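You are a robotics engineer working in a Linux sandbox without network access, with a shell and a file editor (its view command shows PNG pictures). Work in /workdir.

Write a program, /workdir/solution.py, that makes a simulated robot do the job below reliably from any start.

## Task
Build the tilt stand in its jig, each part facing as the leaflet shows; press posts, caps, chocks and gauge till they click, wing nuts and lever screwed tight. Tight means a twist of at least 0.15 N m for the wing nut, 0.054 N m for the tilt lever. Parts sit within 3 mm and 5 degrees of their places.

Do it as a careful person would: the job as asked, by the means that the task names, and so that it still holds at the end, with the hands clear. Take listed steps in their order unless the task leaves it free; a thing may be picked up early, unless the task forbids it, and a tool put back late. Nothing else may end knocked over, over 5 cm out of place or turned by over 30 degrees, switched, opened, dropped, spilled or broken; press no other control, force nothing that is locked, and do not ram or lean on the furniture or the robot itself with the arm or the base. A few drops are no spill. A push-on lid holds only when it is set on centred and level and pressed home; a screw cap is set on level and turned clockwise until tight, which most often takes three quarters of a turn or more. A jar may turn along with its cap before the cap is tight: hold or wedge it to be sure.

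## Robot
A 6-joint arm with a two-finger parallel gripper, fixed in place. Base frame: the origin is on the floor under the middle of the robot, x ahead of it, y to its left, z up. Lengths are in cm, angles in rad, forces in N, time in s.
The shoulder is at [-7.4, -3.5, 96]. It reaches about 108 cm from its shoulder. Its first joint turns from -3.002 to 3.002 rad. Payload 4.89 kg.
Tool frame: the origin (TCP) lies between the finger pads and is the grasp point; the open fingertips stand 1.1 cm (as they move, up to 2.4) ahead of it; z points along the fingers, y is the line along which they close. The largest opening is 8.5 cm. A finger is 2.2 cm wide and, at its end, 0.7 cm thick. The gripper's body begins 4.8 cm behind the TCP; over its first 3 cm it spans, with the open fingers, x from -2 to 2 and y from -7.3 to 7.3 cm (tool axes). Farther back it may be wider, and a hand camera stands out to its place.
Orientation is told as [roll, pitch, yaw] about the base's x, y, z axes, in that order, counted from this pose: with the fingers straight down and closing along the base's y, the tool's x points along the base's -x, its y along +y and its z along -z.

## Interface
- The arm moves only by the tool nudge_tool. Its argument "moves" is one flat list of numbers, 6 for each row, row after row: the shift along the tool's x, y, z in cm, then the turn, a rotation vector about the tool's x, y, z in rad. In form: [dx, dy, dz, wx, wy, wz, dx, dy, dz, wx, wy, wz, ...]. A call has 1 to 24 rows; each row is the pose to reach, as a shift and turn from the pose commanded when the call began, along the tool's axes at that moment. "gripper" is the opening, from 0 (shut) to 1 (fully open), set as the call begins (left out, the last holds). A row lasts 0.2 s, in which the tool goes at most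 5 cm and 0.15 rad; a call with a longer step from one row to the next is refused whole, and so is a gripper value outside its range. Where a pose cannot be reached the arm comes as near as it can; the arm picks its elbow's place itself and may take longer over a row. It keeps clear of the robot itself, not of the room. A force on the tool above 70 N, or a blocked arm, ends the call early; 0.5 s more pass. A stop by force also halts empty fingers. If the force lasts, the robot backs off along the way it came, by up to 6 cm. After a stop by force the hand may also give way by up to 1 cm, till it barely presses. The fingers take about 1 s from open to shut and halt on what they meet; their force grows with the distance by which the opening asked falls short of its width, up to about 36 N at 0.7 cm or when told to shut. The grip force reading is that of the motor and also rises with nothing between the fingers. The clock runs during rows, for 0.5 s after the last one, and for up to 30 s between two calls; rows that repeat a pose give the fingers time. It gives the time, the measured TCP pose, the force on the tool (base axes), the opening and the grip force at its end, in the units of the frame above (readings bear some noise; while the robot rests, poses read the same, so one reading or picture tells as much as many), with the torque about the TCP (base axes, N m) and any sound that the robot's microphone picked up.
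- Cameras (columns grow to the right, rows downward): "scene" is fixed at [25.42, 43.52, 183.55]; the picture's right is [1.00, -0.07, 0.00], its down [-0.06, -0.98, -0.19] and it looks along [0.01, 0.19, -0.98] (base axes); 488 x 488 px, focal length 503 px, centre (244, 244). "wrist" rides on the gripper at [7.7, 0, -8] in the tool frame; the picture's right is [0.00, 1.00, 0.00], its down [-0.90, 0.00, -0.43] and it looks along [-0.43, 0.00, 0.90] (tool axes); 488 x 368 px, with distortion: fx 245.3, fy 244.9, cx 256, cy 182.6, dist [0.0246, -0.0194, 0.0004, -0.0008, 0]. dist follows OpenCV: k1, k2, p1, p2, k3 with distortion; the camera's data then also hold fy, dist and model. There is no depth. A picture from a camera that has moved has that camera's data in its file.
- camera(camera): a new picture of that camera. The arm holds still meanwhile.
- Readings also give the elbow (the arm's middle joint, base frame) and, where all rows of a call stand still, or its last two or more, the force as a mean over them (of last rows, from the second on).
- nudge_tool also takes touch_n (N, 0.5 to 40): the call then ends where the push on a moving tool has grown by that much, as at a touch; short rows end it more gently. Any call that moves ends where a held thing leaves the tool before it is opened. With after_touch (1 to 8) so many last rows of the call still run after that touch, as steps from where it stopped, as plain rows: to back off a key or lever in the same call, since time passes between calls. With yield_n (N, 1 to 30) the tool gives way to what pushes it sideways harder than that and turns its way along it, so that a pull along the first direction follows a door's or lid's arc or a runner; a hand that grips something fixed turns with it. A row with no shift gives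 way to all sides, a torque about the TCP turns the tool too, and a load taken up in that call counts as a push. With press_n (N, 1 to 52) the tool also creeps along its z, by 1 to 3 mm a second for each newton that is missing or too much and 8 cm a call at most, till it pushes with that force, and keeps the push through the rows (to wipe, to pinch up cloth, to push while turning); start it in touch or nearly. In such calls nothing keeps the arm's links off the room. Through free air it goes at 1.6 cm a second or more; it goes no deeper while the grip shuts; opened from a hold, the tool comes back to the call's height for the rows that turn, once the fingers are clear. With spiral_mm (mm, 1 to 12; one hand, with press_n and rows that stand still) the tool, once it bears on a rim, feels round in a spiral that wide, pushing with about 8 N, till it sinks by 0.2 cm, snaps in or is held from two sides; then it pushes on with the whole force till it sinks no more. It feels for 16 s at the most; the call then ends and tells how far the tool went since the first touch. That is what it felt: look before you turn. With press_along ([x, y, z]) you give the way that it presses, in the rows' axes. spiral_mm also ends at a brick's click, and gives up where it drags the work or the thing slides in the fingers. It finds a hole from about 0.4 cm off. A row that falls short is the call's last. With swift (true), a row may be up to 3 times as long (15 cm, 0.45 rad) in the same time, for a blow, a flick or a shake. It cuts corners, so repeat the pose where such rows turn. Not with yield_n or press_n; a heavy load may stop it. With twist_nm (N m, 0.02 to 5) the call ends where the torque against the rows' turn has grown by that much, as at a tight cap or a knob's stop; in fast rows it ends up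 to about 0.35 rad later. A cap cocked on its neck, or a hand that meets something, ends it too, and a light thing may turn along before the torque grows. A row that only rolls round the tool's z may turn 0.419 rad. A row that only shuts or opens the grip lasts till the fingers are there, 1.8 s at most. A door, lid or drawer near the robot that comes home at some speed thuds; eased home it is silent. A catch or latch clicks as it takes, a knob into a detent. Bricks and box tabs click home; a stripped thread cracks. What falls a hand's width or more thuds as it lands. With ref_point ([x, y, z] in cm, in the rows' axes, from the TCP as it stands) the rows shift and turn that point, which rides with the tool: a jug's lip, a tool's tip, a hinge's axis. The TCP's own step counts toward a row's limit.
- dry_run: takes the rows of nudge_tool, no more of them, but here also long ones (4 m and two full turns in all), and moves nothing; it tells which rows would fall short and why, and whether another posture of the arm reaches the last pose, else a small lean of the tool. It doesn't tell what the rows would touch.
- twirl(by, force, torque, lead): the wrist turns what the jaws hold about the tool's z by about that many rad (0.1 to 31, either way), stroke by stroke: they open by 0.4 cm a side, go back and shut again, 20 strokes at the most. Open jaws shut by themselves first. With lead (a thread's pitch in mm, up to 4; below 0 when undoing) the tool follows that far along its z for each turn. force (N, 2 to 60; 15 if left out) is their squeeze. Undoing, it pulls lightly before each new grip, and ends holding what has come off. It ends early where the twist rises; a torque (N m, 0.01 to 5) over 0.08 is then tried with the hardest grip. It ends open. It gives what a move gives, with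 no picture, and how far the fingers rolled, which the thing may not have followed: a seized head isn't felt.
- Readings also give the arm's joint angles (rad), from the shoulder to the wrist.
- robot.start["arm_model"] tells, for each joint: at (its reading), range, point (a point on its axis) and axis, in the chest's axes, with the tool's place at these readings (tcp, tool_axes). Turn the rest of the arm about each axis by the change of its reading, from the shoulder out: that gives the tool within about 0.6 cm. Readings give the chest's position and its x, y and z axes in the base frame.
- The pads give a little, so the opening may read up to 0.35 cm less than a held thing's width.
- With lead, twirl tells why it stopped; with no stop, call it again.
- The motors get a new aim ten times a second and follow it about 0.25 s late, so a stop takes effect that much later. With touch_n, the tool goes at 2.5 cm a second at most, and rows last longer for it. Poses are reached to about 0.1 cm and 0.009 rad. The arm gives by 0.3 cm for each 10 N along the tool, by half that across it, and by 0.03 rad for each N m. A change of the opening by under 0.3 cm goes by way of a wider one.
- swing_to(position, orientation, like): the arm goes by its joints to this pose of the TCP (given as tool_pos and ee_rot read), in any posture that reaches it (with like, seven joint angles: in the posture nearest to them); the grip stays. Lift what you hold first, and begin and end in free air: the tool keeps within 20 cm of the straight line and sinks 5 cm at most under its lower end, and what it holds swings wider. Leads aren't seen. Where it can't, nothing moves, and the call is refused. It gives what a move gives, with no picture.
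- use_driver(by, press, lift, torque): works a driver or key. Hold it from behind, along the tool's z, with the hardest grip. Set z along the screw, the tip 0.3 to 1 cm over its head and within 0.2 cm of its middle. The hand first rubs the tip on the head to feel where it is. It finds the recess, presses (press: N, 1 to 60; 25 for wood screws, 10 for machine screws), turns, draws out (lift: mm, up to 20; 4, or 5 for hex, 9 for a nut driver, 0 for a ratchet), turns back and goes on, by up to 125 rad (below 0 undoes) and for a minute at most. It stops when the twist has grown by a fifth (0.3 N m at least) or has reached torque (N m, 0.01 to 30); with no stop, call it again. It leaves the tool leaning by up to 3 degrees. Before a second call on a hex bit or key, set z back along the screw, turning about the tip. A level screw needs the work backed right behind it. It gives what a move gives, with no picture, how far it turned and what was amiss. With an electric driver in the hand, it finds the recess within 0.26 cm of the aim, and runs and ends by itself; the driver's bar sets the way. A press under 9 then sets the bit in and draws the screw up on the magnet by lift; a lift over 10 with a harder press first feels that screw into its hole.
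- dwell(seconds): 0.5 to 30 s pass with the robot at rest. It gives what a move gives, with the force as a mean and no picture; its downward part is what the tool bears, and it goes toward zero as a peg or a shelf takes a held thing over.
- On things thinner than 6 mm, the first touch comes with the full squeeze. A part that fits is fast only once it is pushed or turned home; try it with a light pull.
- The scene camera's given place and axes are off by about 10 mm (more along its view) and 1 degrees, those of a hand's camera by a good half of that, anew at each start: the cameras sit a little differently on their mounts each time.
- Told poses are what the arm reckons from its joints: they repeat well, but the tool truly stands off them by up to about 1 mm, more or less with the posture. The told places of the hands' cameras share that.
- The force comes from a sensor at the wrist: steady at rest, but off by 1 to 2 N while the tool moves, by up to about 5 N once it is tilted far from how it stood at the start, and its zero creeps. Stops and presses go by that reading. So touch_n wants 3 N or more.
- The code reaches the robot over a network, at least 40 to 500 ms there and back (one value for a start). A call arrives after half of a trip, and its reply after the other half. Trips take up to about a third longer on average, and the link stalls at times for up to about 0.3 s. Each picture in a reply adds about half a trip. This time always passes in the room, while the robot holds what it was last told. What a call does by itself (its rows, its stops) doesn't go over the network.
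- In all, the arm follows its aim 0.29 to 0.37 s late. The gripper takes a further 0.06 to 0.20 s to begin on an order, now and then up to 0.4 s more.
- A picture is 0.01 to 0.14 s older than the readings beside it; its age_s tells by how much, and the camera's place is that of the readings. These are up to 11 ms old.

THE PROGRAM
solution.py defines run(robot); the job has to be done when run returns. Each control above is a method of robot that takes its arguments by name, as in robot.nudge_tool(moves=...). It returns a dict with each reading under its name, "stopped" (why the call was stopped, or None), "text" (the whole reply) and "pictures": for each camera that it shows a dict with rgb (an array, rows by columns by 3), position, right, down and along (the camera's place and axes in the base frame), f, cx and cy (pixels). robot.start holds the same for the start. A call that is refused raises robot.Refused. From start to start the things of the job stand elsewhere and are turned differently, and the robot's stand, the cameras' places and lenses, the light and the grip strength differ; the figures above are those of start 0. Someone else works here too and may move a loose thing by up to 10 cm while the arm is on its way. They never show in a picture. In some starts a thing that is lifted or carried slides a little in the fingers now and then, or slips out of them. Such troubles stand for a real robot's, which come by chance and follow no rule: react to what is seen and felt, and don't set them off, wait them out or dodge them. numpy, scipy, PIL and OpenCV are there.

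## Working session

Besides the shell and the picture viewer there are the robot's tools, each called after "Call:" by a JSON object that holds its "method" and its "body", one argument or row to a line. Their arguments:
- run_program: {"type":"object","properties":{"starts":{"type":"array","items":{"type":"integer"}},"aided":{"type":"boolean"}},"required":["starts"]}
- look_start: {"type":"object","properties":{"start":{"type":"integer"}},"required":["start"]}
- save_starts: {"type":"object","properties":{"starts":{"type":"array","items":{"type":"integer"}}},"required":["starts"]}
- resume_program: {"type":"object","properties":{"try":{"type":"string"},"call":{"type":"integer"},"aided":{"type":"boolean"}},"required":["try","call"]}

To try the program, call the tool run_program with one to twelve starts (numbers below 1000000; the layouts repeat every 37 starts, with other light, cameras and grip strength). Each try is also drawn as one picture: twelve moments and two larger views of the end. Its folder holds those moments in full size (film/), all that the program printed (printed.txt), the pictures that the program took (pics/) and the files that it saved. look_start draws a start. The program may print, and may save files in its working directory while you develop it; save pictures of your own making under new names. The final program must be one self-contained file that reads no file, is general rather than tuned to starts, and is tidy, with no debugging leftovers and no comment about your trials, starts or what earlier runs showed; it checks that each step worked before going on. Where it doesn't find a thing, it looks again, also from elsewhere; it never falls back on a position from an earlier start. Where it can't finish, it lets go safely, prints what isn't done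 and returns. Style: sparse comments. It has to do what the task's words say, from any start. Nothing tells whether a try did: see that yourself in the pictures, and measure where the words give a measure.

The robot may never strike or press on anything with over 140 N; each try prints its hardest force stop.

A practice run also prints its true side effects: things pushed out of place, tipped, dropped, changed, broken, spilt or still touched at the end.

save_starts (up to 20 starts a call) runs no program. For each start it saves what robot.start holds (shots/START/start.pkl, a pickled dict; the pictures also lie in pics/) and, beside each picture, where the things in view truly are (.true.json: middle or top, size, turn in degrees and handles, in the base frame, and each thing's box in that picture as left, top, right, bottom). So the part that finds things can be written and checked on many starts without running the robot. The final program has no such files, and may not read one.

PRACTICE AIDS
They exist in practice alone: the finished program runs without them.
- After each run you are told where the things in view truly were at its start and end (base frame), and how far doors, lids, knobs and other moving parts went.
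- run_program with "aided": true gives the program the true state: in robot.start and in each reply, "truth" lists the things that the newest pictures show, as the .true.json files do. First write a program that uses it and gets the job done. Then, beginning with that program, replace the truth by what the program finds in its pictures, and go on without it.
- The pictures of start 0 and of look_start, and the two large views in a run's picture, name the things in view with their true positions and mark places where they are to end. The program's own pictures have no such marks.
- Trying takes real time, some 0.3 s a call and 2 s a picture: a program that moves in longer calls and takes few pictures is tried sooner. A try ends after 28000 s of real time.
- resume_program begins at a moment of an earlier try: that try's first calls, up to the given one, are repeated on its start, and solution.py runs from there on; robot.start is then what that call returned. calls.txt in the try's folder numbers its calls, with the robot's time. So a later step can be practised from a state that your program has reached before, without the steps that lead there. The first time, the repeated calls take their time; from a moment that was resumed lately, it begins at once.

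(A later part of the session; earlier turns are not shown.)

```bash
cd /workdir && cat src/g_bench.py src/h_plan.py
```

```text
# ---------------------------------------------------------------- what lies where

class Part:
    def __init__(self, kind):
        self.kind, self.shape = kind, SHAPES[kind]
        self.T = None
        self.fitted = False
        self.setbacks = 0

    @property
    def centre(self):
        return apply(self.T, self.shape.centre)


def ground(x, y):
    board = (abs(x) < BOARD_X[1]) & (y > BOARD_Y[0]) & (y < BOARD_Y[1])
    return np.where((abs(x) < 11.6) & (abs(y) < 8.4), BASE_TOP, np.where(board, 0.0, TABLE))


def greyness(view):
    """How much each pixel looks like steel or black plastic with a sharp edge near by, between 0 and 1."""
    red, yellow, light = cv2.split(view.tone - view.tint)
    warm = red + yellow
    usual = cv2.medianBlur(np.clip(128 + 50 * light, 0, 255).astype(np.uint8), 41).astype(np.float32) / 50 - 2.56
    grey = np.maximum(np.exp(-((warm - 0.45) / 0.22) ** 2), np.clip(3 * (abs(light - usual) - 0.4), 0, 1))
    gy, gx = np.gradient(cv2.merge([1.5 * warm, light]), axis=(0, 1))
    sharp = cv2.dilate((gx ** 2 + gy ** 2).sum(2), np.ones((7, 7), np.uint8))
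    return grey * sharp / (sharp + 0.08 ** 2)


class Bench:
    """The jig, the leaflet and the parts, as last seen."""

    CELL = 0.25

    def __init__(self):
        self.base = HERE
        self.leaflet = pose((0, 24, TABLE), rot(EX * LEAFLET_LEAN))
        self.parts = [Part(kind) for kind in KIT]
        self.suspects = []
        x, y = np.meshgrid(np.arange(-52, 52, self.CELL), np.arange(-18.5, 32, self.CELL))
        self.floor = np.stack([x, y, ground(x, y)], -1)

    def things(self, *without):
        return ([(TABLE_TOP, HERE), (BOARD, HERE), (BASE, self.base), (HOLDERS, HERE), (LEAFLET, self.leaflet), (WALLS, HERE)]
                + [(p.shape, p.T) for p in self.parts if p.T is not None and p not in without])

    def missing(self):
        return [p for p in self.parts if p.T is None]

    def loose(self, kind):
        return [p for p in self.parts if p.kind == kind and p.T is not None and not p.fitted]

    def find_leaflet(self, views):
        across = np.arange(-20, 21, 2.0)
        sheet = np.array([(x, y, 0) for x in across for y in (0.5, 2, 4, 7)] + [(x, y, 0) for x in (-20.5, 20.5) for y in range(1, 14)])
        beside = np.array([(x, -1.2, 0) for x in across] + [(x, y, 0) for x in (-22, 22) for y in range(1, 14)])
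        shifts = np.stack(np.meshgrid(np.arange(-14, 14.1), np.arange(18, 34, 0.7), [TABLE]), -1).reshape(-1, 1, 3)
        whites = []
        for view in views:
            red, yellow, light = cv2.split(view.tone - view.tint)
            whites.append(cv2.GaussianBlur(((abs(red + yellow - 0.48) < 0.2) & (light > -0.2) & view.free).astype(np.float32), (0, 0), 2))
        best = (-np.inf, None)
        for yaw in np.arange(-0.28, 0.29, 0.04):
            R = rz(yaw) @ rot(EX * LEAFLET_LEAN)
            score = sum(sign * sample(white, view.pixel(points @ R.T + shifts), cv2.BORDER_CONSTANT).mean(1)
                        for view, white in zip(views, whites) for sign, points in ((1, sheet), (-1, beside)))
            if score.max() > best[0]:
                best = (score.max(), pose(shifts[score.argmax(), 0], R))
        self.leaflet = best[1]

    def votes(self, views, layers, height, blur):
        """A map of the bench: how far the views agree that something of the layer stands there."""
        total, count = 0, 0
        known = [([s for s in shape.solids if s.tag not in ('table', 'board', 'base')], T) for shape, T in self.things() if shape is not WALLS]
        known += [(LEAFLET.solids, shifted(self.leaflet, (x, -1, 0))) for x in (-1.5, 1.5)]
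        known += [(p.shape.solids[:1], shifted(p.T, (x, -0.3, -p.T[2, 3] - 0.5)))
                  for p in self.parts if p.kind == 'platform' and p.T is not None and not p.fitted for x in (-0.5, 0.5)]
        for view, layer in zip(views, layers):
            usable = (view.free & ~view.cover(known, 2) & view.cover([(TABLE_TOP.solids, HERE)], 1)).astype(np.float32)
            points = self.floor + EZ * height
            uv, weight = view.pixel(points), np.minimum(1, (30 / np.linalg.norm(points - view.eye, axis=2)) ** 3)
            total = total + weight * sample(layer * usable, uv, cv2.BORDER_CONSTANT)
            count = count + weight * sample(usable, uv, cv2.BORDER_CONSTANT)
        return cv2.GaussianBlur(total / (count + 0.6), (0, 0), blur / self.CELL)

    def peaks(self, votes, least, apart):
        rows, cols = np.nonzero((votes == ndimage.maximum_filter(votes, int(2 * apart / self.CELL) + 1)) & (votes > least))
        order = np.argsort(-votes[rows, cols])
        return self.floor[rows[order], cols[order]]

    def viewing(self, views, point, most=4):
        """The nearest views that show a point."""
        def shows(view):
            uv = view.pixel(point + np.vstack([np.eye(3), -np.eye(3)]))
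            return view.sees(uv, 6).sum() >= 5 and not any(
                shape.entry(apply(inv(T), view.eye), apply(inv(T), point[None] + EZ))[0] < 1 for shape, T in self.things()[:5])
        return sorted(filter(shows, views), key=lambda v: norm(v.eye - point))[:most]

    def identify(self, spot, kinds, views, count=6):
        """The kind of part that fits best at a spot on the bench: (merit, share of edges seen, pose, kind)."""
        results = [(-np.inf, 0, None, None)]
        for kind in kinds:
            tall = SHAPES[kind].radius > 2.5
            centre = spot + EZ * (2.0 if tall else 0.9)
            near = self.viewing(views, centre)
            if len(near) > 1:
                results.append((*locate(kind, centre, near, self.things(), count, 8 if tall else 6), kind))
        value, share, T, kind = max(results, key=lambda r: r[0])
        if 0.4 < share < 0.68 and value > 10:
            centre = apply(T, SHAPES[kind].centre)
            results.append((*locate(kind, centre, self.viewing(views, centre, 5) or near, self.things(), 2 * count), kind))
        return max(results, key=lambda r: r[0])

    def claim(self, kind, T):
        next(p for p in self.missing() if p.kind == kind).T = T

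    def search(self, views):
        """Looks in the views for every part whose place is not known."""
        for kind in [p.kind for p in self.missing() if p.kind in HUES]:
            size = SHAPES[kind].radius
            votes = self.votes(views, [v.colour(kind) for v in views], 2.2 if kind == 'platform' else 0.8, size / 4)
            for spot in self.peaks(votes, 0.12, size)[:3]:
                value, share, T, _ = self.identify(spot, [kind], views)
                if share > 0.4 and value > 0:
                    self.claim(kind, T)
                    break
        for kind, homes in HOMES.items():
            for home in homes:
                shape = SHAPES[kind]
                near = self.viewing(views, home + shape.centre)
                if len(near) > 1 and any(p.kind == kind for p in self.missing()) and not any(norm(T[:3, 3] - home) < 1 for _, T in self.things()):
                    T = refine(shape, pose(home), near, (), FLAT * (0.1, 0.1, 10, 1, 1, 0.01), (2, 2, 1.5))
                    if np.divide(*evidence(shape, T, near, self.things())) > 0.5:
                        self.claim(kind, T)
        if all(p.kind in HUES for p in self.missing()):
            return
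        layers = [greyness(v) * (1 - 0.8 * seams(v, [(BOARD, HERE)])) for v in views]
        for spot in self.peaks(self.votes(views, layers, 0.6, 0.6), 0.12, 1.5)[:20]:
            kinds = {p.kind for p in self.missing()} - set(HUES)
            if not kinds or any(p.shape.depth(apply(inv(p.T), spot + EZ * 0.6)) < 0.9 for p in self.parts if p.T is not None):
                continue
            value, share, T, kind = self.identify(spot, sorted(kinds), views)
            say('spot', spot[:2], kind, round(max(value, -99)), round(share, 2), level=2) #dbg
            if share > 0.6 and value > 30:
                self.claim(kind, T)
            elif value > 5 and all(norm(spot - other) > 3 for _, other in self.suspects):
                self.suspects.append((value, spot))

    def review(self, views, *without):
        """Forgets the loose parts that are no longer where they were, and looks for the missing ones."""
        for part in self.parts:
            if part.T is not None and not part.fitted and part not in without:
                near, others = self.viewing(views, part.centre), self.things(part)
                found, due = evidence(part.shape, refine(part.shape, part.T, near, others, FREE / 8, (3, 2)), near, others)
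                if len(near) > 1 and due > 40 and found < 0.38 * due:
                    say('gone', part.kind, part.centre, found, due) #dbg
                    part.T = None
        if self.missing():
            self.search(views)


# ---------------------------------------------------------------- planning

ALONG_X, ALONG_Y, ANY_WAY = [0], [PI / 2], np.arange(6) * PI / 6
# closing directions, middle, width, half length and heights of the faces, and how good a hold they give
GRIPS = {
    'upright': [(ALONG_X, (0, 0), 1.4, 1.4, (1.0, FORK), 0.2), (ALONG_Y, (0, 0), 2.8, 0.7, (1.0, FORK), 0)],
    'washer': [(ANY_WAY, (0, 0), 1.8, 0, (0, 0.3), 0)],
    'nut': [(ALONG_Y, (0, 0), 0.4, 1.2, (1.15, 1.9), 0.5), (ALONG_Y, (0, 0), 1.4, 0, (0, 1.0), 0),
            (ALONG_X, (0, 0), 3.2, 0.2, (1.1, 1.57), 0)] + [(ALONG_Y, (s * 1.2, 0), 0.4, 0.35, (0.9, 1.8), -0.3) for s in SIDES],
    'post': [(ANY_WAY, (0, 0), 1.29, 0, (0, 5.38), 0)],
    'platform': [(ALONG_Y, (0, 4.905), 0.57, 2.2, (DECK, 2.25), 0.5), (ALONG_X, (0, 4.905), 4.4, 0.28, (DECK, 2.25), -0.5),
                 (ALONG_Y, (0, -7.2), 0.62, 1.3, (DECK, 1.48), 0)],
    'cap': [(ALONG_X, (0, 0), 1.38, 1.7, (0, 1.3), 0), (ALONG_Y, (0, 0), 3.58, 0.65, (0, 1.3), 0)],
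    'chock': [(ALONG_X, (0, 0), 1.6, 1.7, (0, 1.2), 0), (ALONG_Y, (0, 0), 3.5, 0.8, (0, 1.7), 0)],
    'gauge': [(ALONG_Y, (0, 0), 1.98, 1.8, (0, 2.9), 0), (ALONG_X, (0, 0), 3.78, 0.95, (0, 2.9), 0)],
    'lever': [(ANY_WAY, (0, 0), 2.22, 0, (4.9, 6.3), 0.3), (ANY_WAY, (0, 0), 0.78, 0, (1.3, 4.4), 0)],
}
RIM = Shape([box(11.6, 8.4, (0, BASE_TOP))], step=1.0)
LINK_RADIUS = 6.0


@functools.lru_cache(None)
def grips(kind):
    """The ways to hold a part: tool poses in its frame, with their width, lean, offset and worth."""
    poses, facts = [], []
    for ways, middle, width, half, heights, worth in GRIPS[kind]:
        u, h = (a.ravel() for a in np.meshgrid(np.linspace(-half, half, 15), np.linspace(*heights, 25)))
        for lean in np.arange(-23, 25) * PI / 24:
            z, x = np.array([0, -np.sin(lean), -np.cos(lean)]), np.array([0, -np.cos(lean), np.sin(lean)])
            along, across = u * z[1] + h * z[2], u * x[1] + h * x[2]
            centre = across.mean()
            for offset in (0, -0.4, 0.4, -0.8, 0.8, -1.3, 1.3):
                beside = abs(across - centre - offset) < 1.0
                if not beside.any():
                    continue
                first = along[beside].min()
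                for bite in np.r_[0.24:1.3:0.13, 1.5:3.0:0.35]:
                    held = beside & (along < first + bite - 0.08)
                    if bite > np.ptp(along) + 0.6:
                        break
                    spread = np.sqrt(min(along[held].var(), 0.3) + 0.5 * across[held].var())
                    edge = max(0, abs(across[held].mean() - centre - offset) - 0.4)
                    value = worth + np.log(spread + 0.05) + 0.5 * min(bite, 0.8) - 0.3 * abs(offset) - 1.5 * edge
                    G = pose(x * (centre + offset) + z * (first + bite - reach_of_tips(width)), np.array([x, cross(z, x), z]).T)
                    for way, flip in itertools.product(ways, HALF_TURNS[:2]):
                        poses.append(pose((*middle, 0), rz(way)) @ G @ pose(R=flip))
                        facts.append((width, abs(lean), abs(offset) + abs(middle[0]), value))
    return np.array(poses), *np.array(facts).T


def headroom(tools, widths, floor):
    """For many tool poses at once, how far the corners of the hand stay above the floor."""
    least = np.full(len(tools), -1.0)
    for width in np.unique(widths):
        pick = (widths == width) & (tools[:, 2, 2] < -0.35)
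        p = tools[pick, :3, :3] @ hand(width + 0.3).corners.T + tools[pick, :3, 3:]
        least[pick] = (p[:, 2] - floor(p[:, 0], p[:, 1])).min(1)
    return least


def slant(tools):
    return np.arccos(np.clip(-tools[..., 2, 2], -1, 1))


def cramped(clearance):
    return np.where(clearance < 0.04, np.inf, 2.0 * np.maximum(0, 0.3 - clearance))


def way_out(tool):
    """The direction nearest to straight up in which open fingers slide off what they held."""
    return unit(EZ - tool[2, 1] * tool[:3, 1])


class Hold:
    """A way to hold a part, and the pose that it is to be brought to."""

    def __init__(self, part, G, width, opening):
        self.part, self.G, self.width, self.opening = part, G, width, opening
        self.goal, self.release = None, opening


class Planner:
    def __init__(self, kin, bench):
        self.kin, self.bench = kin, bench

    def room(self, tool, opening, others, least=3.0):
        """How far hand and arm stay from the others at that pose; negative if the arm cannot get there."""
        if not self.kin.reaches(tool, 0.7):
            return -1.0
        links = self.kin.links(tool)
        least = min([least] + [shape.depth(apply(inv(T), links)).min() - LINK_RADIUS for shape, T in others if shape.radius > 9])
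        return gap(hand(opening), tool, others, least) if least > 0 else least

    def jaw_room(self, shape, T, G, width, others):
        """The cost of having the fingers round a part at pose T, and the opening with which they pass it."""
        tool = T @ G
        best = (np.inf, None)
        shut = self.room(tool, width, others, 0.3)
        if shut < 0.04 or gap(hand(width + 0.3), G, [(shape, HERE)], 0.1) < 0:
            return best
        for extra, cost in ((1.2, 0), (0.7, 0.35), (2.2, 0.05)):
            if cost + cramped(shut) >= best[0]:
                continue
            steps = [shifted(tool, way_out(tool) * d) for d in (0, 1, 2, 3.5)]
            if all(gap(hand(width + extra), U, [(shape, T)], 0.3) > 0.2 for U in steps):
                cost += cramped(min([shut] + [gap(hand(width + extra), U, others, 0.3) for U in steps[::2]]))
                if cost < best[0] and self.kin.reaches(steps[-1], 0.3):
                    best = (cost, width + extra)
        return best

    def best_hold(self, part, hopes, finish, tries=250):
        """Goes through the grips in the order of their promise; finish gives the cost and goal for setting down."""
        poses, widths = grips(part.kind)[:2]
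        others = self.bench.things(part)
        best, top = None, -np.inf
        for i in np.argsort(-hopes):
            if hopes[i] <= top + 0.05 or not tries:
                break
            if not self.kin.reaches(part.T @ poses[i], 0.7):
                continue
            tries -= 1
            cost, opening = self.jaw_room(part.shape, part.T, poses[i], widths[i], others)
            if hopes[i] - cost > top:
                hold = Hold(part, poses[i], widths[i], opening)
                value = hopes[i] - cost - finish(hold)
                if value > top:
                    best, top = hold, value
                    best.value = value
        return best

    def promise(self, part):
        poses, widths, _, _, values = grips(part.kind)
        tools = part.T @ poses
        return np.where(headroom(tools, widths, ground) > 0.03, values - 0.4 * slant(tools) ** 2, -np.inf)

    def seat_cost(self, hold, goals):
        """Picks the goal, among those that look alike, at which the hand has most room."""
        others, best = self.bench.things(hold.part), np.inf
        for goal in sorted(goals, key=lambda T: abs(self.kin.roll(T @ hold.G))):
            cost, opening = self.jaw_room(hold.part.shape, goal, hold.G, hold.width, others)
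            if cost < best:
                best, hold.goal, hold.release = cost, goal, opening
            if best < 0.1:
                break
        return best

    def for_fitting(self, part, goals, most_lean):
        """A hold with which the part can go straight to one of the goals."""
        _, _, leans, offsets, _ = grips(part.kind)
        allowed = (leans <= most_lean + 0.01) & ((offsets == 0) | (most_lean > 0))
        hopes = np.where(allowed, self.promise(part) - 0.8 * leans - 0.5 * offsets, -np.inf)
        return self.best_hold(part, hopes, lambda hold: self.seat_cost(hold, goals))

    def free_spots(self, part, near):
        """Places on the board with room round them, the best first."""
        others = self.bench.things(part)[2:] + [(RIM, HERE)]
        spots = np.stack(np.meshgrid(np.arange(-30, 31, 2.0), np.arange(-10, 15.1, 2), [0.4]), -1).reshape(-1, 3)
        free = np.min([shape.depth(apply(inv(T), spots + EZ * z)) for shape, T in others for z in (0, 1.6)], 0)
        far = np.linalg.norm((spots - self.kin.origin)[:, :2], axis=1)
        cost = 1.5 * np.maximum(0, 6 - free) + 0.02 * np.linalg.norm(spots - near, axis=1) + 0.3 * np.maximum(0, far - 80)
        return spots[[i for i in np.argsort(cost) if free[i] > 2][:12]] * (1, 1, 0)

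    def spot_cost(self, hold, stance, spots):
        """Picks where and how turned the part is set down in that stance."""
        shape = hold.part.shape
        others = self.bench.things(hold.part)[2:] + [(RIM, HERE)]
        flat = [(BOARD, HERE), (TABLE_TOP, HERE)]
        for spot in spots:
            goals = [pose(spot, rz(yaw)) @ stance for yaw in np.arange(16) * PI / 8]
            for goal in sorted(goals, key=lambda T: self.strain(T @ hold.G))[:8]:
                if gap(shape, goal, others) > 1.2 and self.room(goal @ hold.G, hold.width + 2, others) > 0.6:
                    cost, hold.release = self.jaw_room(shape, goal, hold.G, hold.width, flat)
                    hold.goal = goal
                    if self.room(goal @ hold.G, hold.width, flat, 0.1) > 0:
                        return cost
        return np.inf

    def strain(self, tool):
        """How awkward a pose is for the arm."""
        q, spare = self.kin.solve(tool)
        knuckle = self.kin.links(tool)[2, 2]
        return 0.1 * abs(q[5]) + 0.5 * abs(q[4] - PI / 2) + 0.2 * max(0, 5 - spare) + 0.15 * max(0, 14 - knuckle)

    def for_setting_down(self, part, turn):
        """A hold with which the part can be set down on a free spot, turned about level axes as given."""
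        poses, widths = grips(part.kind)[:2]
        stance = pose(-turn @ part.shape.centre * (1, 1, 0) - EZ * (part.shape.corners @ turn[2]).min(), turn)
        tools = stance @ poses
        clear = headroom(tools, widths, lambda x, y: 0)
        hopes = np.where((clear > 0.03) & (abs(tools[:, 2, 1]) < 0.3), self.promise(part) - 0.4 * slant(tools) ** 2, -np.inf)
        spots = self.free_spots(part, part.centre)
        return self.best_hold(part, hopes, lambda hold: self.spot_cost(hold, stance, spots), 100)

    def for_righting(self, part):
        """A hold that brings the part nearer to upright. A squat part may be let go aslant, and drops onto its foot."""
        tilt = tilt_of(part.T)
        leans = [(0, 0)] + [(0.22, 0.4), (0.42, 0.9)] * (part.kind in ('nut', 'cap', 'chock')) + [(PI / 2, 3)] * (tilt > 1.9)
        best, top = None, -np.inf
        for lean, cost in leans:
            for axis in (EX, -EX, EY, -EY)[:4 if lean else 1]:
                if grips(part.kind)[4].max() - cost > top:
                    hold = self.for_setting_down(part, rot(axis * lean))
                    if hold and hold.value - cost > top:
                        best, top = hold, hold.value - cost
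        return best

    def viewpoint(self, target, distance, yaw, tilt, opening=8.5):
        """A free pose from which the wrist camera faces the target, looking towards yaw, as near as can be."""
        outward = cross(unit((target - self.kin.origin) * (1, 1, 0)), EZ)
        options = itertools.product(np.arange(0, 0.9, 0.07), (0, -0.3, 0.3, -0.6, 0.6), (0, 3, 7))
        for lean, turn, back in sorted(options, key=lambda o: o[0] + 0.5 * abs(o[1]) + 0.05 * o[2]):
            R = rot(outward * lean) @ rz(yaw + turn) @ rot(EX * tilt) @ rz(PI / 2) @ DOWN
            tool = pose(target - R @ (CAMERA_AT + CAMERA_AXIS * (distance + back)), R)
            if self.kin.reaches(tool, 1.5, 0.15) and self.room(tool, opening, self.bench.things()) > 1.5:
                return tool
        return None

    def raised(self, tool, height):
        """The pose lifted to that height, and drawn in as far as the arm's reach demands."""
        tool = shifted(tool, EZ * max(0, height - tool[2, 3]))
        inward = unit((self.kin.origin - tool[:3, 3]) * (1, 1, 0))
        return shifted(tool, inward * 1.3 * max(0, 0.8 - self.kin.solve(tool)[1]))

    def route(self, start, goal, opening, hold=None):
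        """Waypoints from start to goal that keep hand and load clear, as low as that allows."""
        others = self.bench.things(hold.part if hold else None)

        def clearance(tool):
            least = gap(hand(opening), tool, others, 1.5)
            return gap(hold.part.shape, tool @ inv(hold.G), others, least) if hold else least

        need = min(1.4, clearance(start) - 0.05, clearance(goal) - 0.05)
        for height in [-np.inf] + list(min(start[2, 3], goal[2, 3]) + np.arange(2, 24, 2.5)):
            ends = self.raised(start, height), self.raised(goal, height)
            if all(clearance(U) >= (need if height < 0 else 1.4) for U in self.kin.path(*ends, 1.5, 0.15)):
                break
        return [U for U, end in zip(ends, (start, goal)) if norm((U - end)[:3, 3]) > 0.3] + [goal]
```

```bash
cd /workdir && cat src/i_eyes.py src/j_job.py src/x_dev.py src/y_dev.py
```

```text
# ---------------------------------------------------------------- looking

class Stuck(Exception):
    """A step that cannot be done."""


# where the camera looks on the bench: x, y, distance, the way it faces and its tilt
STATIONS = ([(x, 3, 28, 1.4, -0.15) for x in (32, 10, -12, -36)] + [(x, y, 28, 0, 0) for x, y in ((-34, 4), (-14, -4), (10, 8), (34, 0))]
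            + [(x, 3, 28, -1.7, -0.15) for x in (36, 14, -8, -30)])


class Eyes:
    """Moves the hand about and keeps the bench up to date from its camera."""

    def __init__(self, robot):
        self.arm = Arm(robot)
        self.lens, self.bench = Lens(), Bench()
        self.plan = Planner(self.arm.kin, self.bench)
        self.hold = None
        self.scene = View(robot.start['pictures']['scene'])

    def go(self, goal, opening=None):
        """Travels through free air."""
        arm = self.arm
        for attempt in range(3):
            arm.aim = arm.T
            route = self.plan.route(arm.T, goal, max(arm.opening, opening or 0), self.hold)
            if arm.move(*route, fast=not self.hold, hold=1, jaw=opening):
                return True
            if self.hold and not self.holding():
                return False
            arm.move(self.plan.raised(arm.T, arm.T[2, 3] + 3))
        return False

    def holding(self):
        return self.arm.opening > min(self.hold.width - 0.45, 0.6 * self.hold.width)

    def snap(self):
        view = self.arm.view()
        self.lens.place(view)
        view.hide_fingers(view.tool)
        return view

    def look(self, target, aims):
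        """Pictures of the target from those of the (distance, yaw, tilt) that the arm can get to."""
        tools = [self.plan.viewpoint(np.asarray(target, float), *aim) for aim in aims]
        tools = sorted((T for T in tools if T is not None), key=self.arm.kin.roll, reverse=bool(self.arm.kin.roll(self.arm.T) > 0))
        return [self.snap() for tool in tools if self.go(tool, 8.5)]

    def tour(self, stations):
        return [view for x, y, *aim in stations for view in self.look((x, y, 0), [aim])]

    def find_jig(self):
        """Finds the board in the scene, then measures it and the wrist camera against each other."""
        for attempt in range(3):
            scene = self.arm.view('scene') if attempt else self.scene
            _, rough = spot_board([scene], [scene.eye + scene.T[:3, 2] * d for d in range(80, 141, 4)], np.arange(90) * PI / 45, 36)
            self.arm.reframe(rough)
            views = self.tour([(0, 1, 42, 0, -0.25)] + STATIONS)
            for view in views:
                view.hide_fingers(view.tool, 20)
            _, rough = spot_board(views, [EZ * z for z in np.arange(-8, 8.1, 0.7)], np.arange(-0.1, 0.11, 0.02), 7)
            jig, share = self.lens.calibrate(views, rough)
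            if share > 0.35:
                self.adopt(jig, views)
                self.bench.find_leaflet(views)
                self.bench.search(views)
                self.adopt(pose(EZ * self.sound_base()), views)
                self.adopt(self.lens.calibrate(views, HERE, height_known=True)[0], views)
                return
            self.lens = Lens()
        raise Stuck('the jig is not found')

    def adopt(self, jig, views):
        jig = level(jig)
        self.arm.reframe(jig)
        self.lens.offset = self.lens.offset @ jig[:3, :3]
        for view, slack in zip(views, self.lens.slacks):
            view.told, view.tool = inv(jig) @ view.told, inv(jig) @ view.tool
            self.lens.place(view, slack)
            view.hide_fingers(view.tool)

    def sound_base(self):
        """By how much the base stands higher than the pictures make out, felt with the fingertips."""
        arm = self.arm
        for x, y in ((0, 0), (-3, 2), (3, 2)):
            tool = arm.kin.with_roll(np.array([x, y, BASE_TOP + reach_of_tips(0)]), -EZ, 0)
            if self.plan.room(shifted(tool, EZ), 0, self.bench.things()) > 0.9 and self.go(shifted(tool, EZ * 0.8), 0):
                touched = not arm.move(shifted(tool, -EZ * 0.5), step=0.1, touch_n=3)
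                rise = arm.T[2, 3] - tool[2, 3]
                say('sound', touched, rise, arm.force) #dbg
                arm.move(shifted(tool, EZ * 2))
                if touched and abs(rise) < 0.4:
                    return rise
        return 0.0

    def circle(self, centre, radius=2.0, along=None):
        """Close pictures of a place from three sides: evenly spread, or along a direction and square to it."""
        outward = centre - self.arm.kin.origin
        x, y, _ = outward if along is None else along * np.sign(along @ outward)
        spread, tilt = (2.1, 0.05) if along is None else (PI / 2, 0.22)
        return self.look(centre, [(16.5 + radius, np.arctan2(y, x) - PI / 2 + turn, tilt) for turn in (-spread, 0, spread)])

    def inspect(self, part):
        """Measures a loose part from close by; tells whether it is there."""
        longest = [axis for axis in part.T[:3, np.argsort(part.shape.lo - part.shape.hi)].T if abs(axis[2]) < 0.8][0]
        views = self.circle(part.centre, part.shape.radius, longest if part.kind in ('cap', 'gauge') else None)
        others = self.bench.things(part)
        best = polish(part.kind, refine(part.shape, part.T, views, others, reaches=(5, 3)), views, others)
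        if best[1] < 0.72 and len(views) > 1:
            best = max(best, locate(part.kind, part.centre, views, others), key=lambda r: r[0])
        there = best[1] > 0.52 and best[0] > 15
        part.T, lead = facing(part.kind, best[2], views, others) if there else (None, 0)
        if there and part.kind in ROUND:
            part.T = laid_true(part.kind, part.T)
        say('inspect', part.kind, round(best[0]), round(best[1], 2), lead, *((part.centre, tilt_of(part.T)) if there else ())) #dbg
        self.bench.review(views, part)
        return there

    def hunt(self, kind):
        """Looks for a part of that kind: at doubtful spots, all over the bench, and again from other places."""
        bench = self.bench
        for stations in ([], STATIONS, [(x + 8 * np.sign(x), y + 5 * side, 24, yaw, tilt) for side in SIDES for x, y, _, yaw, tilt in STATIONS]):
            if stations:
                bench.review(self.tour(stations))
            for _ in range(4):
                if not any(p.kind == kind for p in bench.missing()) or not bench.suspects:
                    break
                bench.suspects.sort(key=lambda s: s[0])
                bench.review(self.circle(bench.suspects.pop()[1] + EZ))
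            if bench.loose(kind):
                return
        raise Stuck(f'no {kind} is found')


# ---------------------------------------------------------------- the job

class Slot:
    """Where a part belongs. Coming down, it first meets its host entry above that place."""

    def __init__(self, name, kind, at, entry, joint, host=None):
        self.name, self.kind, self.at, self.entry, self.joint, self.host = name, kind, pose(at), entry, joint, host
        self.part = None

    @property
    def turns(self):
        count = 12 if self.kind in ROUND + ('nut',) else 2 if self.kind in ('cap', 'chock') else 1
        return [pose(R=rz(2 * PI * k / count)) for k in range(count)]


def leaflet():
    """The slots in the order of the leaflet's steps."""
    sides = (('left', -1), ('right', 1))
    uprights = [Slot(f'{side} upright', 'upright', (s * BEARING_X, 0, BASE_TOP), 2.15, 'set') for side, s in sides]
    platform = Slot('platform', 'platform', (0, 0, BASE_TOP + AXLE), 1.6, 'set')
    return [*uprights,
            *(Slot(f'{side} washer', 'washer', (s * BEARING_X, STUD_Y, BASE_TOP + FOOT), 1.38, 'drop') for side, s in sides),
            *(Slot(f'{side} wing nut', 'nut', (s * BEARING_X, STUD_Y, BASE_TOP + FOOT + 0.3), 1.08, 'screw') for side, s in sides),
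            *(Slot(f'{side} post', 'post', (s * POST_AT[0], POST_AT[1], BASE_TOP), 0.97, 'snap') for side, s in sides),
            platform,
            *(Slot(f'{side} cap', 'cap', (0, 0, FORK), 0.6, 'snap', host) for (side, _), host in zip(sides, uprights)),
            *(Slot(f'{side} chock', 'chock', (s * 5.29, -2, DECK), 0.65, 'snap', platform) for side, s in sides),
            Slot('gauge', 'gauge', (0, -7.2, DECK), 0.68, 'snap', platform),
            Slot('lever', 'lever', (10.7, 0, 0.67), 1.06, 'screw', platform)]


TIGHT = {'nut': 0.22, 'lever': 0.09}
PITCH, ROLL = 0.1, 2.95
ABOVE = 3.5


class Job(Eyes):
    def __init__(self, robot):
        super().__init__(robot)
        self.slots = leaflet()

    def host(self, slot):
        return (slot.host.part.shape, slot.host.part.T) if slot.host else (BASE, self.bench.base)

    def goals(self, slot):
        seat = shifted(self.host(slot)[1] @ slot.at, EZ * 0.45 * (slot.joint == 'drop'))
        return [seat @ turn for turn in slot.turns]

    # -------- handling

    def pick(self, hold):
        """Takes hold of a part, after a last look at it from above; tells whether it is in the hand."""
        arm, part = self.arm, hold.part
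        away = way_out(part.T @ hold.G)
        if not self.go(shifted(part.T @ hold.G, away * ABOVE), hold.opening):
            return False
        view, others = self.snap(), self.bench.things(part)
        T = refine(part.shape, part.T, [view], others, [0.08, 0.08, 0.025, 0.004, 0.004, 0.02], (3, 2, 1.5))
        found, due = evidence(part.shape, T, [view], others)
        say('last look', untwist(inv(part.T) @ T), round(found), round(due)) #dbg
        if due > 12 and found < 0.4 * due:
            return False
        part.T = T
        tool = T @ hold.G
        arm.settle(shifted(tool, away * (ABOVE - 0.5)), 0.08)
        if arm.move(tool, step=0.5, hold=1, touch_n=5):
            arm.settle(tool, 0.04)
        x, _, z, _, pitch, _ = untwist(inv(tool) @ arm.T)
        if np.hypot(x, z) < 0.15:
            arm.grip(0)
            say('grip', part.kind, hold.width, arm.opening, x, z, arm.force) #dbg
            if hold.width - 0.4 < arm.opening < hold.width + 0.2:
                hold.G = hold.G @ twist([x, 0, z, 0, pitch, 0])
                self.hold = hold
                arm.move(shifted(arm.aim, EZ * 2.5), step=1.2)
                return self.still_held()
            arm.grip(hold.opening)
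        say('pick failed', x, z, arm.force) #dbg
        arm.move(shifted(arm.aim, away * ABOVE))
        return False

    def still_held(self):
        """Whether the part is in the fingers; if it has slipped out, it is looked for below."""
        if self.holding():
            return True
        say('LOST', self.hold.part.kind, self.arm.opening, self.arm.T[:3, 3]) #dbg
        part, self.hold = self.hold.part, None
        x, y, _ = apply(self.arm.T @ inv(self.hold_was.G), part.shape.centre)
        part.T = None
        self.arm.move(self.plan.raised(self.arm.T, 14))
        self.bench.review(self.circle(np.array([x, y, 1.0]), 7))
        return False

    def carry(self, tool):
        self.go(tool)
        return self.still_held()

    def let_go(self):
        arm, hold = self.arm, self.hold
        hold.part.T = arm.T @ inv(hold.G)
        self.hold = None
        arm.grip(hold.release)
        arm.move(shifted(arm.aim, way_out(arm.T) * ABOVE), step=1.2)

    def feel(self, view, others, slack=0.04):
        """Measures in a picture how the part sits in the fingers; slack is the doubt about its height."""
        hold = self.hold
        shape, tool = hold.part.shape, view.tool
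        T = tool @ inv(hold.G)
        view.free[:] = True
        others = in_reach(shape, T, others) + [(hand(view.opening), tool)]
        axes = np.c_[cross(tool[:3, 1], way_out(tool)), tool[:3, 1], way_out(tool)]

        def fit(start, sigma):
            U = refine(shape, start, [view], others, sigma, (4, 3, 2, 1.5), axes)
            found, due = evidence(shape, U, [view], others)
            return found - 0.3 * due, found / due, U

        best = fit(T, [0.1, 0.05, slack, 0.006, 0.03, 0.006])
        moved = norm(apply(best[2], shape.centre) - apply(T, shape.centre))
        if best[1] < 0.6 or moved > 0.15:
            pads = apply(hold.G, EZ * (reach_of_tips(hold.width) - 0.5))
            for drop, swing in itertools.product((0, 0.2, 0.45, 0.7, 1.0), (0, -0.15, 0.15, -0.35, 0.35)):
                other = fit(about(T, pads, np.r_[-drop * axes[:, 2], swing * axes[:, 1]]), [0.06, 0.05, max(slack, 0.1), 0.006, 0.1, 0.006])
                if other[0] > best[0] + 0.03 * abs(best[0]):
                    best = other
        say('feel', round(best[0]), round(best[1], 2), untwist(inv(T) @ best[2])) #dbg
        if best[1] > 0.4:
            hold.G = inv(best[2]) @ tool
        view.hide_fingers(tool)
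        return best[1] > 0.4

    def set_down(self):
        """Sets the held part down at its goal on the board."""
        arm, hold = self.arm, self.hold
        if not self.carry(shifted(hold.goal @ hold.G, EZ * 1.8)):
            return
        self.feel(self.snap(), self.bench.things(hold.part))
        tool = hold.goal @ hold.G
        if not arm.kin.reaches(tool, 0.3):
            tool = shifted(arm.T, -EZ * 1.8)
        arm.settle(shifted(tool, EZ * 0.8), 0.06)
        arm.move(shifted(arm.aim, -EZ * 1.8), step=0.15, touch_n=3)
        say('set down', (arm.T - tool)[2, 3], arm.force) #dbg
        if self.still_held():
            self.let_go()

    def fetch(self, slot):
        """Gets a part for the slot into the hand, setting it upright or moving it about first if need be."""
        bench, plan = self.bench, self.plan
        for _ in range(12):
            if not bench.loose(slot.kind):
                self.hunt(slot.kind)
            part = min(bench.loose(slot.kind), key=lambda p: tilt_of(p.T) + p.setbacks + 0.01 * norm(p.centre - self.goals(slot)[0][:3, 3]))
            if not self.inspect(part):
                continue
            direct = plan.for_fitting(part, self.goals(slot), MOST_LEAN[slot.kind])
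            hold = direct or plan.for_righting(part)
            if hold: say('plan', bool(direct), hold.width, hold.opening, hold.release, 'value', hold.value, 'slant', slant(part.T @ hold.G), slant(hold.goal @ hold.G), 'G', hold.G[:3, 3], 'to', hold.goal[:3, 3], tilt_of(hold.goal)) #dbg
            self.hold_was = hold
            if hold is None or not self.pick(hold):
                part.setbacks += 1
            elif direct:
                return
            else:
                self.set_down()
        raise Stuck(f'no hold on a {slot.kind}')

    # -------- fitting

    def line_up(self, slot, slack=0.04):
        """The pose at which the held part is home, from one picture of it and its host."""
        hold = self.hold
        view, (shape, T) = self.snap(), self.host(slot)
        things = self.bench.things(hold.part)
        self.feel(view, things, slack)
        others = [(s, U) for s, U in things if U is not T or s is not shape] + [(hold.part.shape, view.tool @ inv(hold.G))]
        seen = refine(shape, T, [view], others, [0.1, 0.1, 0.03, 0.001, 0.001, 0.005], (4, 3, 2, 1.5))
        say('host', untwist(inv(T) @ seen), np.round(evidence(shape, seen, [view], others))) #dbg
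        return seen @ inv(T) @ hold.goal

    def height(self, goal):
        return (self.arm.T @ inv(self.hold.G) - goal)[2, 3]

    def press(self, force, rows=5, **options):
        arm = self.arm
        arm.rows([arm.aim] * rows, press_n=force, press_along=[float(v) for v in -arm.aim[2, :3]], **options)

    def insert(self, slot):
        """Brings the held part onto its pins; tells whether it went on."""
        arm, hold = self.arm, self.hold
        entry = slot.entry - (hold.goal - self.host(slot)[1] @ slot.at)[2, 3]
        if slot.joint == 'screw':
            hold.goal = hold.goal @ pose(R=rz(arm.kin.roll(hold.goal @ hold.G) + ROLL))
        if not self.carry(shifted(hold.goal @ hold.G, EZ * (entry + 0.7))):
            return False
        for attempt in range(4):
            goal = self.line_up(slot)
            arm.settle(shifted(goal @ hold.G, EZ * (entry + 0.3)))
            arm.move(shifted(arm.aim, -EZ * (entry + 0.3 + 0.2 * (slot.joint != 'drop'))), step=0.12, touch_n=4)
            say('down', attempt, self.height(goal), entry, arm.force) #dbg
            if not self.still_held():
                return False
            if attempt and self.height(goal) > entry - 0.25:
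                self.press(10, spiral_mm=2)
                say('spiral', self.height(goal), arm.force, (arm.T - goal @ hold.G)[:2, 3]) #dbg
            if {'snap': self.snap_in, 'screw': self.screw_on}.get(slot.joint, self.is_down)(slot, goal):
                return True
            arm.move(shifted(arm.aim, EZ * (entry + 0.5 - self.height(goal))), step=1, hold=1)
            if not self.still_held():
                return False
        return False

    def is_down(self, slot, goal):
        if slot.joint == 'set' and 0.12 < self.height(goal) < slot.entry - 0.3:
            self.press(10, spiral_mm=1.5)
            say('spiral', self.height(goal), self.arm.force) #dbg
        return self.height(goal) < 0.25

    def snap_in(self, slot, goal):
        clicks = self.arm.clicks
        for force in (15, 30, 45):
            self.press(force)
            say('press', force, self.height(goal), self.arm.force, self.arm.clicks - clicks) #dbg
            if self.arm.clicks > clicks or self.height(goal) > slot.entry - 0.15 and force > 20:
                break
        return self.arm.clicks > clicks

    def screw_on(self, slot, goal):
        """Starts the thread under a light push, then runs the part down stroke by stroke until it is tight."""
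        arm, kin, hold = self.arm, self.arm.kin, self.hold
        lift, opening = (1.2, 2.4) if slot.kind == 'nut' else (0, hold.width + 0.8)

        def turned(start, angle, step, feed=PITCH):
            return [start @ pose(EZ * feed * a / (2 * PI), rz(a)) for a in np.linspace(0, angle, int(np.ceil(abs(angle) / step)) + 1)[1:]]

        def regrip(back):
            up = arm.aim @ pose(-EZ * lift)
            rolls = turned(up, -back, 0.41, 0)
            arm.rows([arm.aim, up] + rolls + [rolls[-1] @ pose(EZ * lift)] * 2, jaw=opening)
            arm.grip(0)

        arm.rows(turned(arm.aim, ROLL - kin.roll(arm.aim), 0.3, 0), press_n=4)
        say('started', self.height(goal), arm.force, arm.torque) #dbg
        if self.height(goal) > slot.entry - 0.15:
            return False
        for stroke in range(12):
            regrip(2 * ROLL)
            arm.rows(turned(arm.aim, ROLL - kin.roll(arm.aim), 0.3), twist_nm=0.5 * TIGHT[slot.kind])
            say('stroke', stroke, arm.stopped, kin.roll(arm.T), self.height(goal), arm.opening, arm.force, arm.torque) #dbg
            if arm.stopped:
                break
        for _ in range(12):
            if abs(arm.torque[2]) > TIGHT[slot.kind]:
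                return True
            if kin.roll(arm.aim) > ROLL - 0.1:
                regrip(PI)
            arm.rows(turned(arm.aim, 0.07, 0.03) + turned(arm.aim, 0.07, 1))
            say('tighten', kin.roll(arm.T), arm.force, arm.torque) #dbg
        return False

    def fit(self, slot):
        for _ in range(3):
            self.fetch(slot)
            part = self.hold.part
            done = self.insert(slot)
            if self.hold:
                if not done:
                    raise Stuck('insertion failed')
                self.let_go()
            if done:
                slot.part, part.fitted = part, True
                seat = self.host(slot)[1] @ slot.at
                T = pose(seat[:3, 3], rz(yaw_of(part.T)))
                view = self.snap()
                others = self.bench.things(part)
                part.T = refine(part.shape, T, [view], others, [0.08, 0.08, 0.1, 0.005, 0.005, 0.02])
                say('FITTED', slot.name, untwist(inv(T) @ part.T), np.round(evidence(part.shape, part.T, [view], others)), level=0) #dbg
                return
        raise Stuck('it does not go on')

    def run(self):
        try:
            self.find_jig()
            for slot in self.slots:
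                self.fit(slot)
        except Stuck as reason:
            print(f'Stopped: {reason}. Not done:', ', '.join(slot.name for slot in self.slots if slot.part is None))


MOST_LEAN = dict(upright=0.3, washer=0.14, nut=0, post=0.3, platform=0.8, cap=0.4, chock=0.4, gauge=0.4, lever=0)


def run(robot):
    Job(robot).run()


import pickle,time,json,traceback
LOG=[]; NOTES=[]; SPY=[]
class Spy:
    def __init__(s,r): s.r=r; s.start=r.start; s.Refused=r.Refused; s.last=r.start; LOG.append(('start',r.start)); s.tag=''; s.n=0; SPY.append(s); s.t0=time.time()
    def __getattr__(s,name):
        def f(**kw):
            o=getattr(s.r,name)(**kw); s.n+=1
            if name=='camera': LOG.append(('cam:'+s.tag,dict(o,_last=s.last,_n=s.n)))
            else:
                LOG.append((name,dict(o,_kw=kw,_n=s.n)))
                if 'tool_pos' in o: s.last=o
                ex=[l for l in o['text'].split('\n') if not l.startswith(KNOWN)]
                if ex: say('   >',' | '.join(ex)[:200],level=2)
            return o
        return f
def fmt(x):
    if isinstance(x,np.ndarray): return '['+' '.join(fmt(v) for v in x)+']'
    return f'{x:.3f}'.rstrip('0').rstrip('.') if isinstance(x,(float,np.floating)) else str(x)
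def say(*a,level=1):
    s=SPY[0]; line=f"{s.n} t{s.last['clock']:.0f} "+' '.join(map(fmt,a)); NOTES.append(line)
    if level<0: print(line)
def save_log():
    open('notes.txt','w').write('\n'.join(NOTES)+'\n'); pickle.dump(LOG,open('log.pkl','wb'))
def jig_from_truth(T):
    b=[t for t in T if t['name']=='stand base']
    if b: return pose(np.r_[b[0]['centre'][:2],75.8],rz(np.radians(b[0]['yaw'])))
    ps=[t for t in T if t['name']=='rest post']; R=rz(np.radians(ps[0]['yaw']))
    p=min(ps,key=lambda t:(R.T@t['centre'])[0]); o=np.array(p['centre'])-R@[16,-9,0]; o[2]=75.8
    return pose(o,R)
KNOWN=('clock','tool_pos','ee_rot','force','torque','opening','gripper_force','joint angles','elbow','joints allow','chest','mean force')
def run(robot):
    robot=Spy(robot); job=Job(robot)
    try: job.run()
    except Exception: NOTES.append(traceback.format_exc()); print(NOTES[-1][-400:])
    finally: print('cpu',round(time.process_time()),'real',round(time.time()-robot.t0)); save_log()
```

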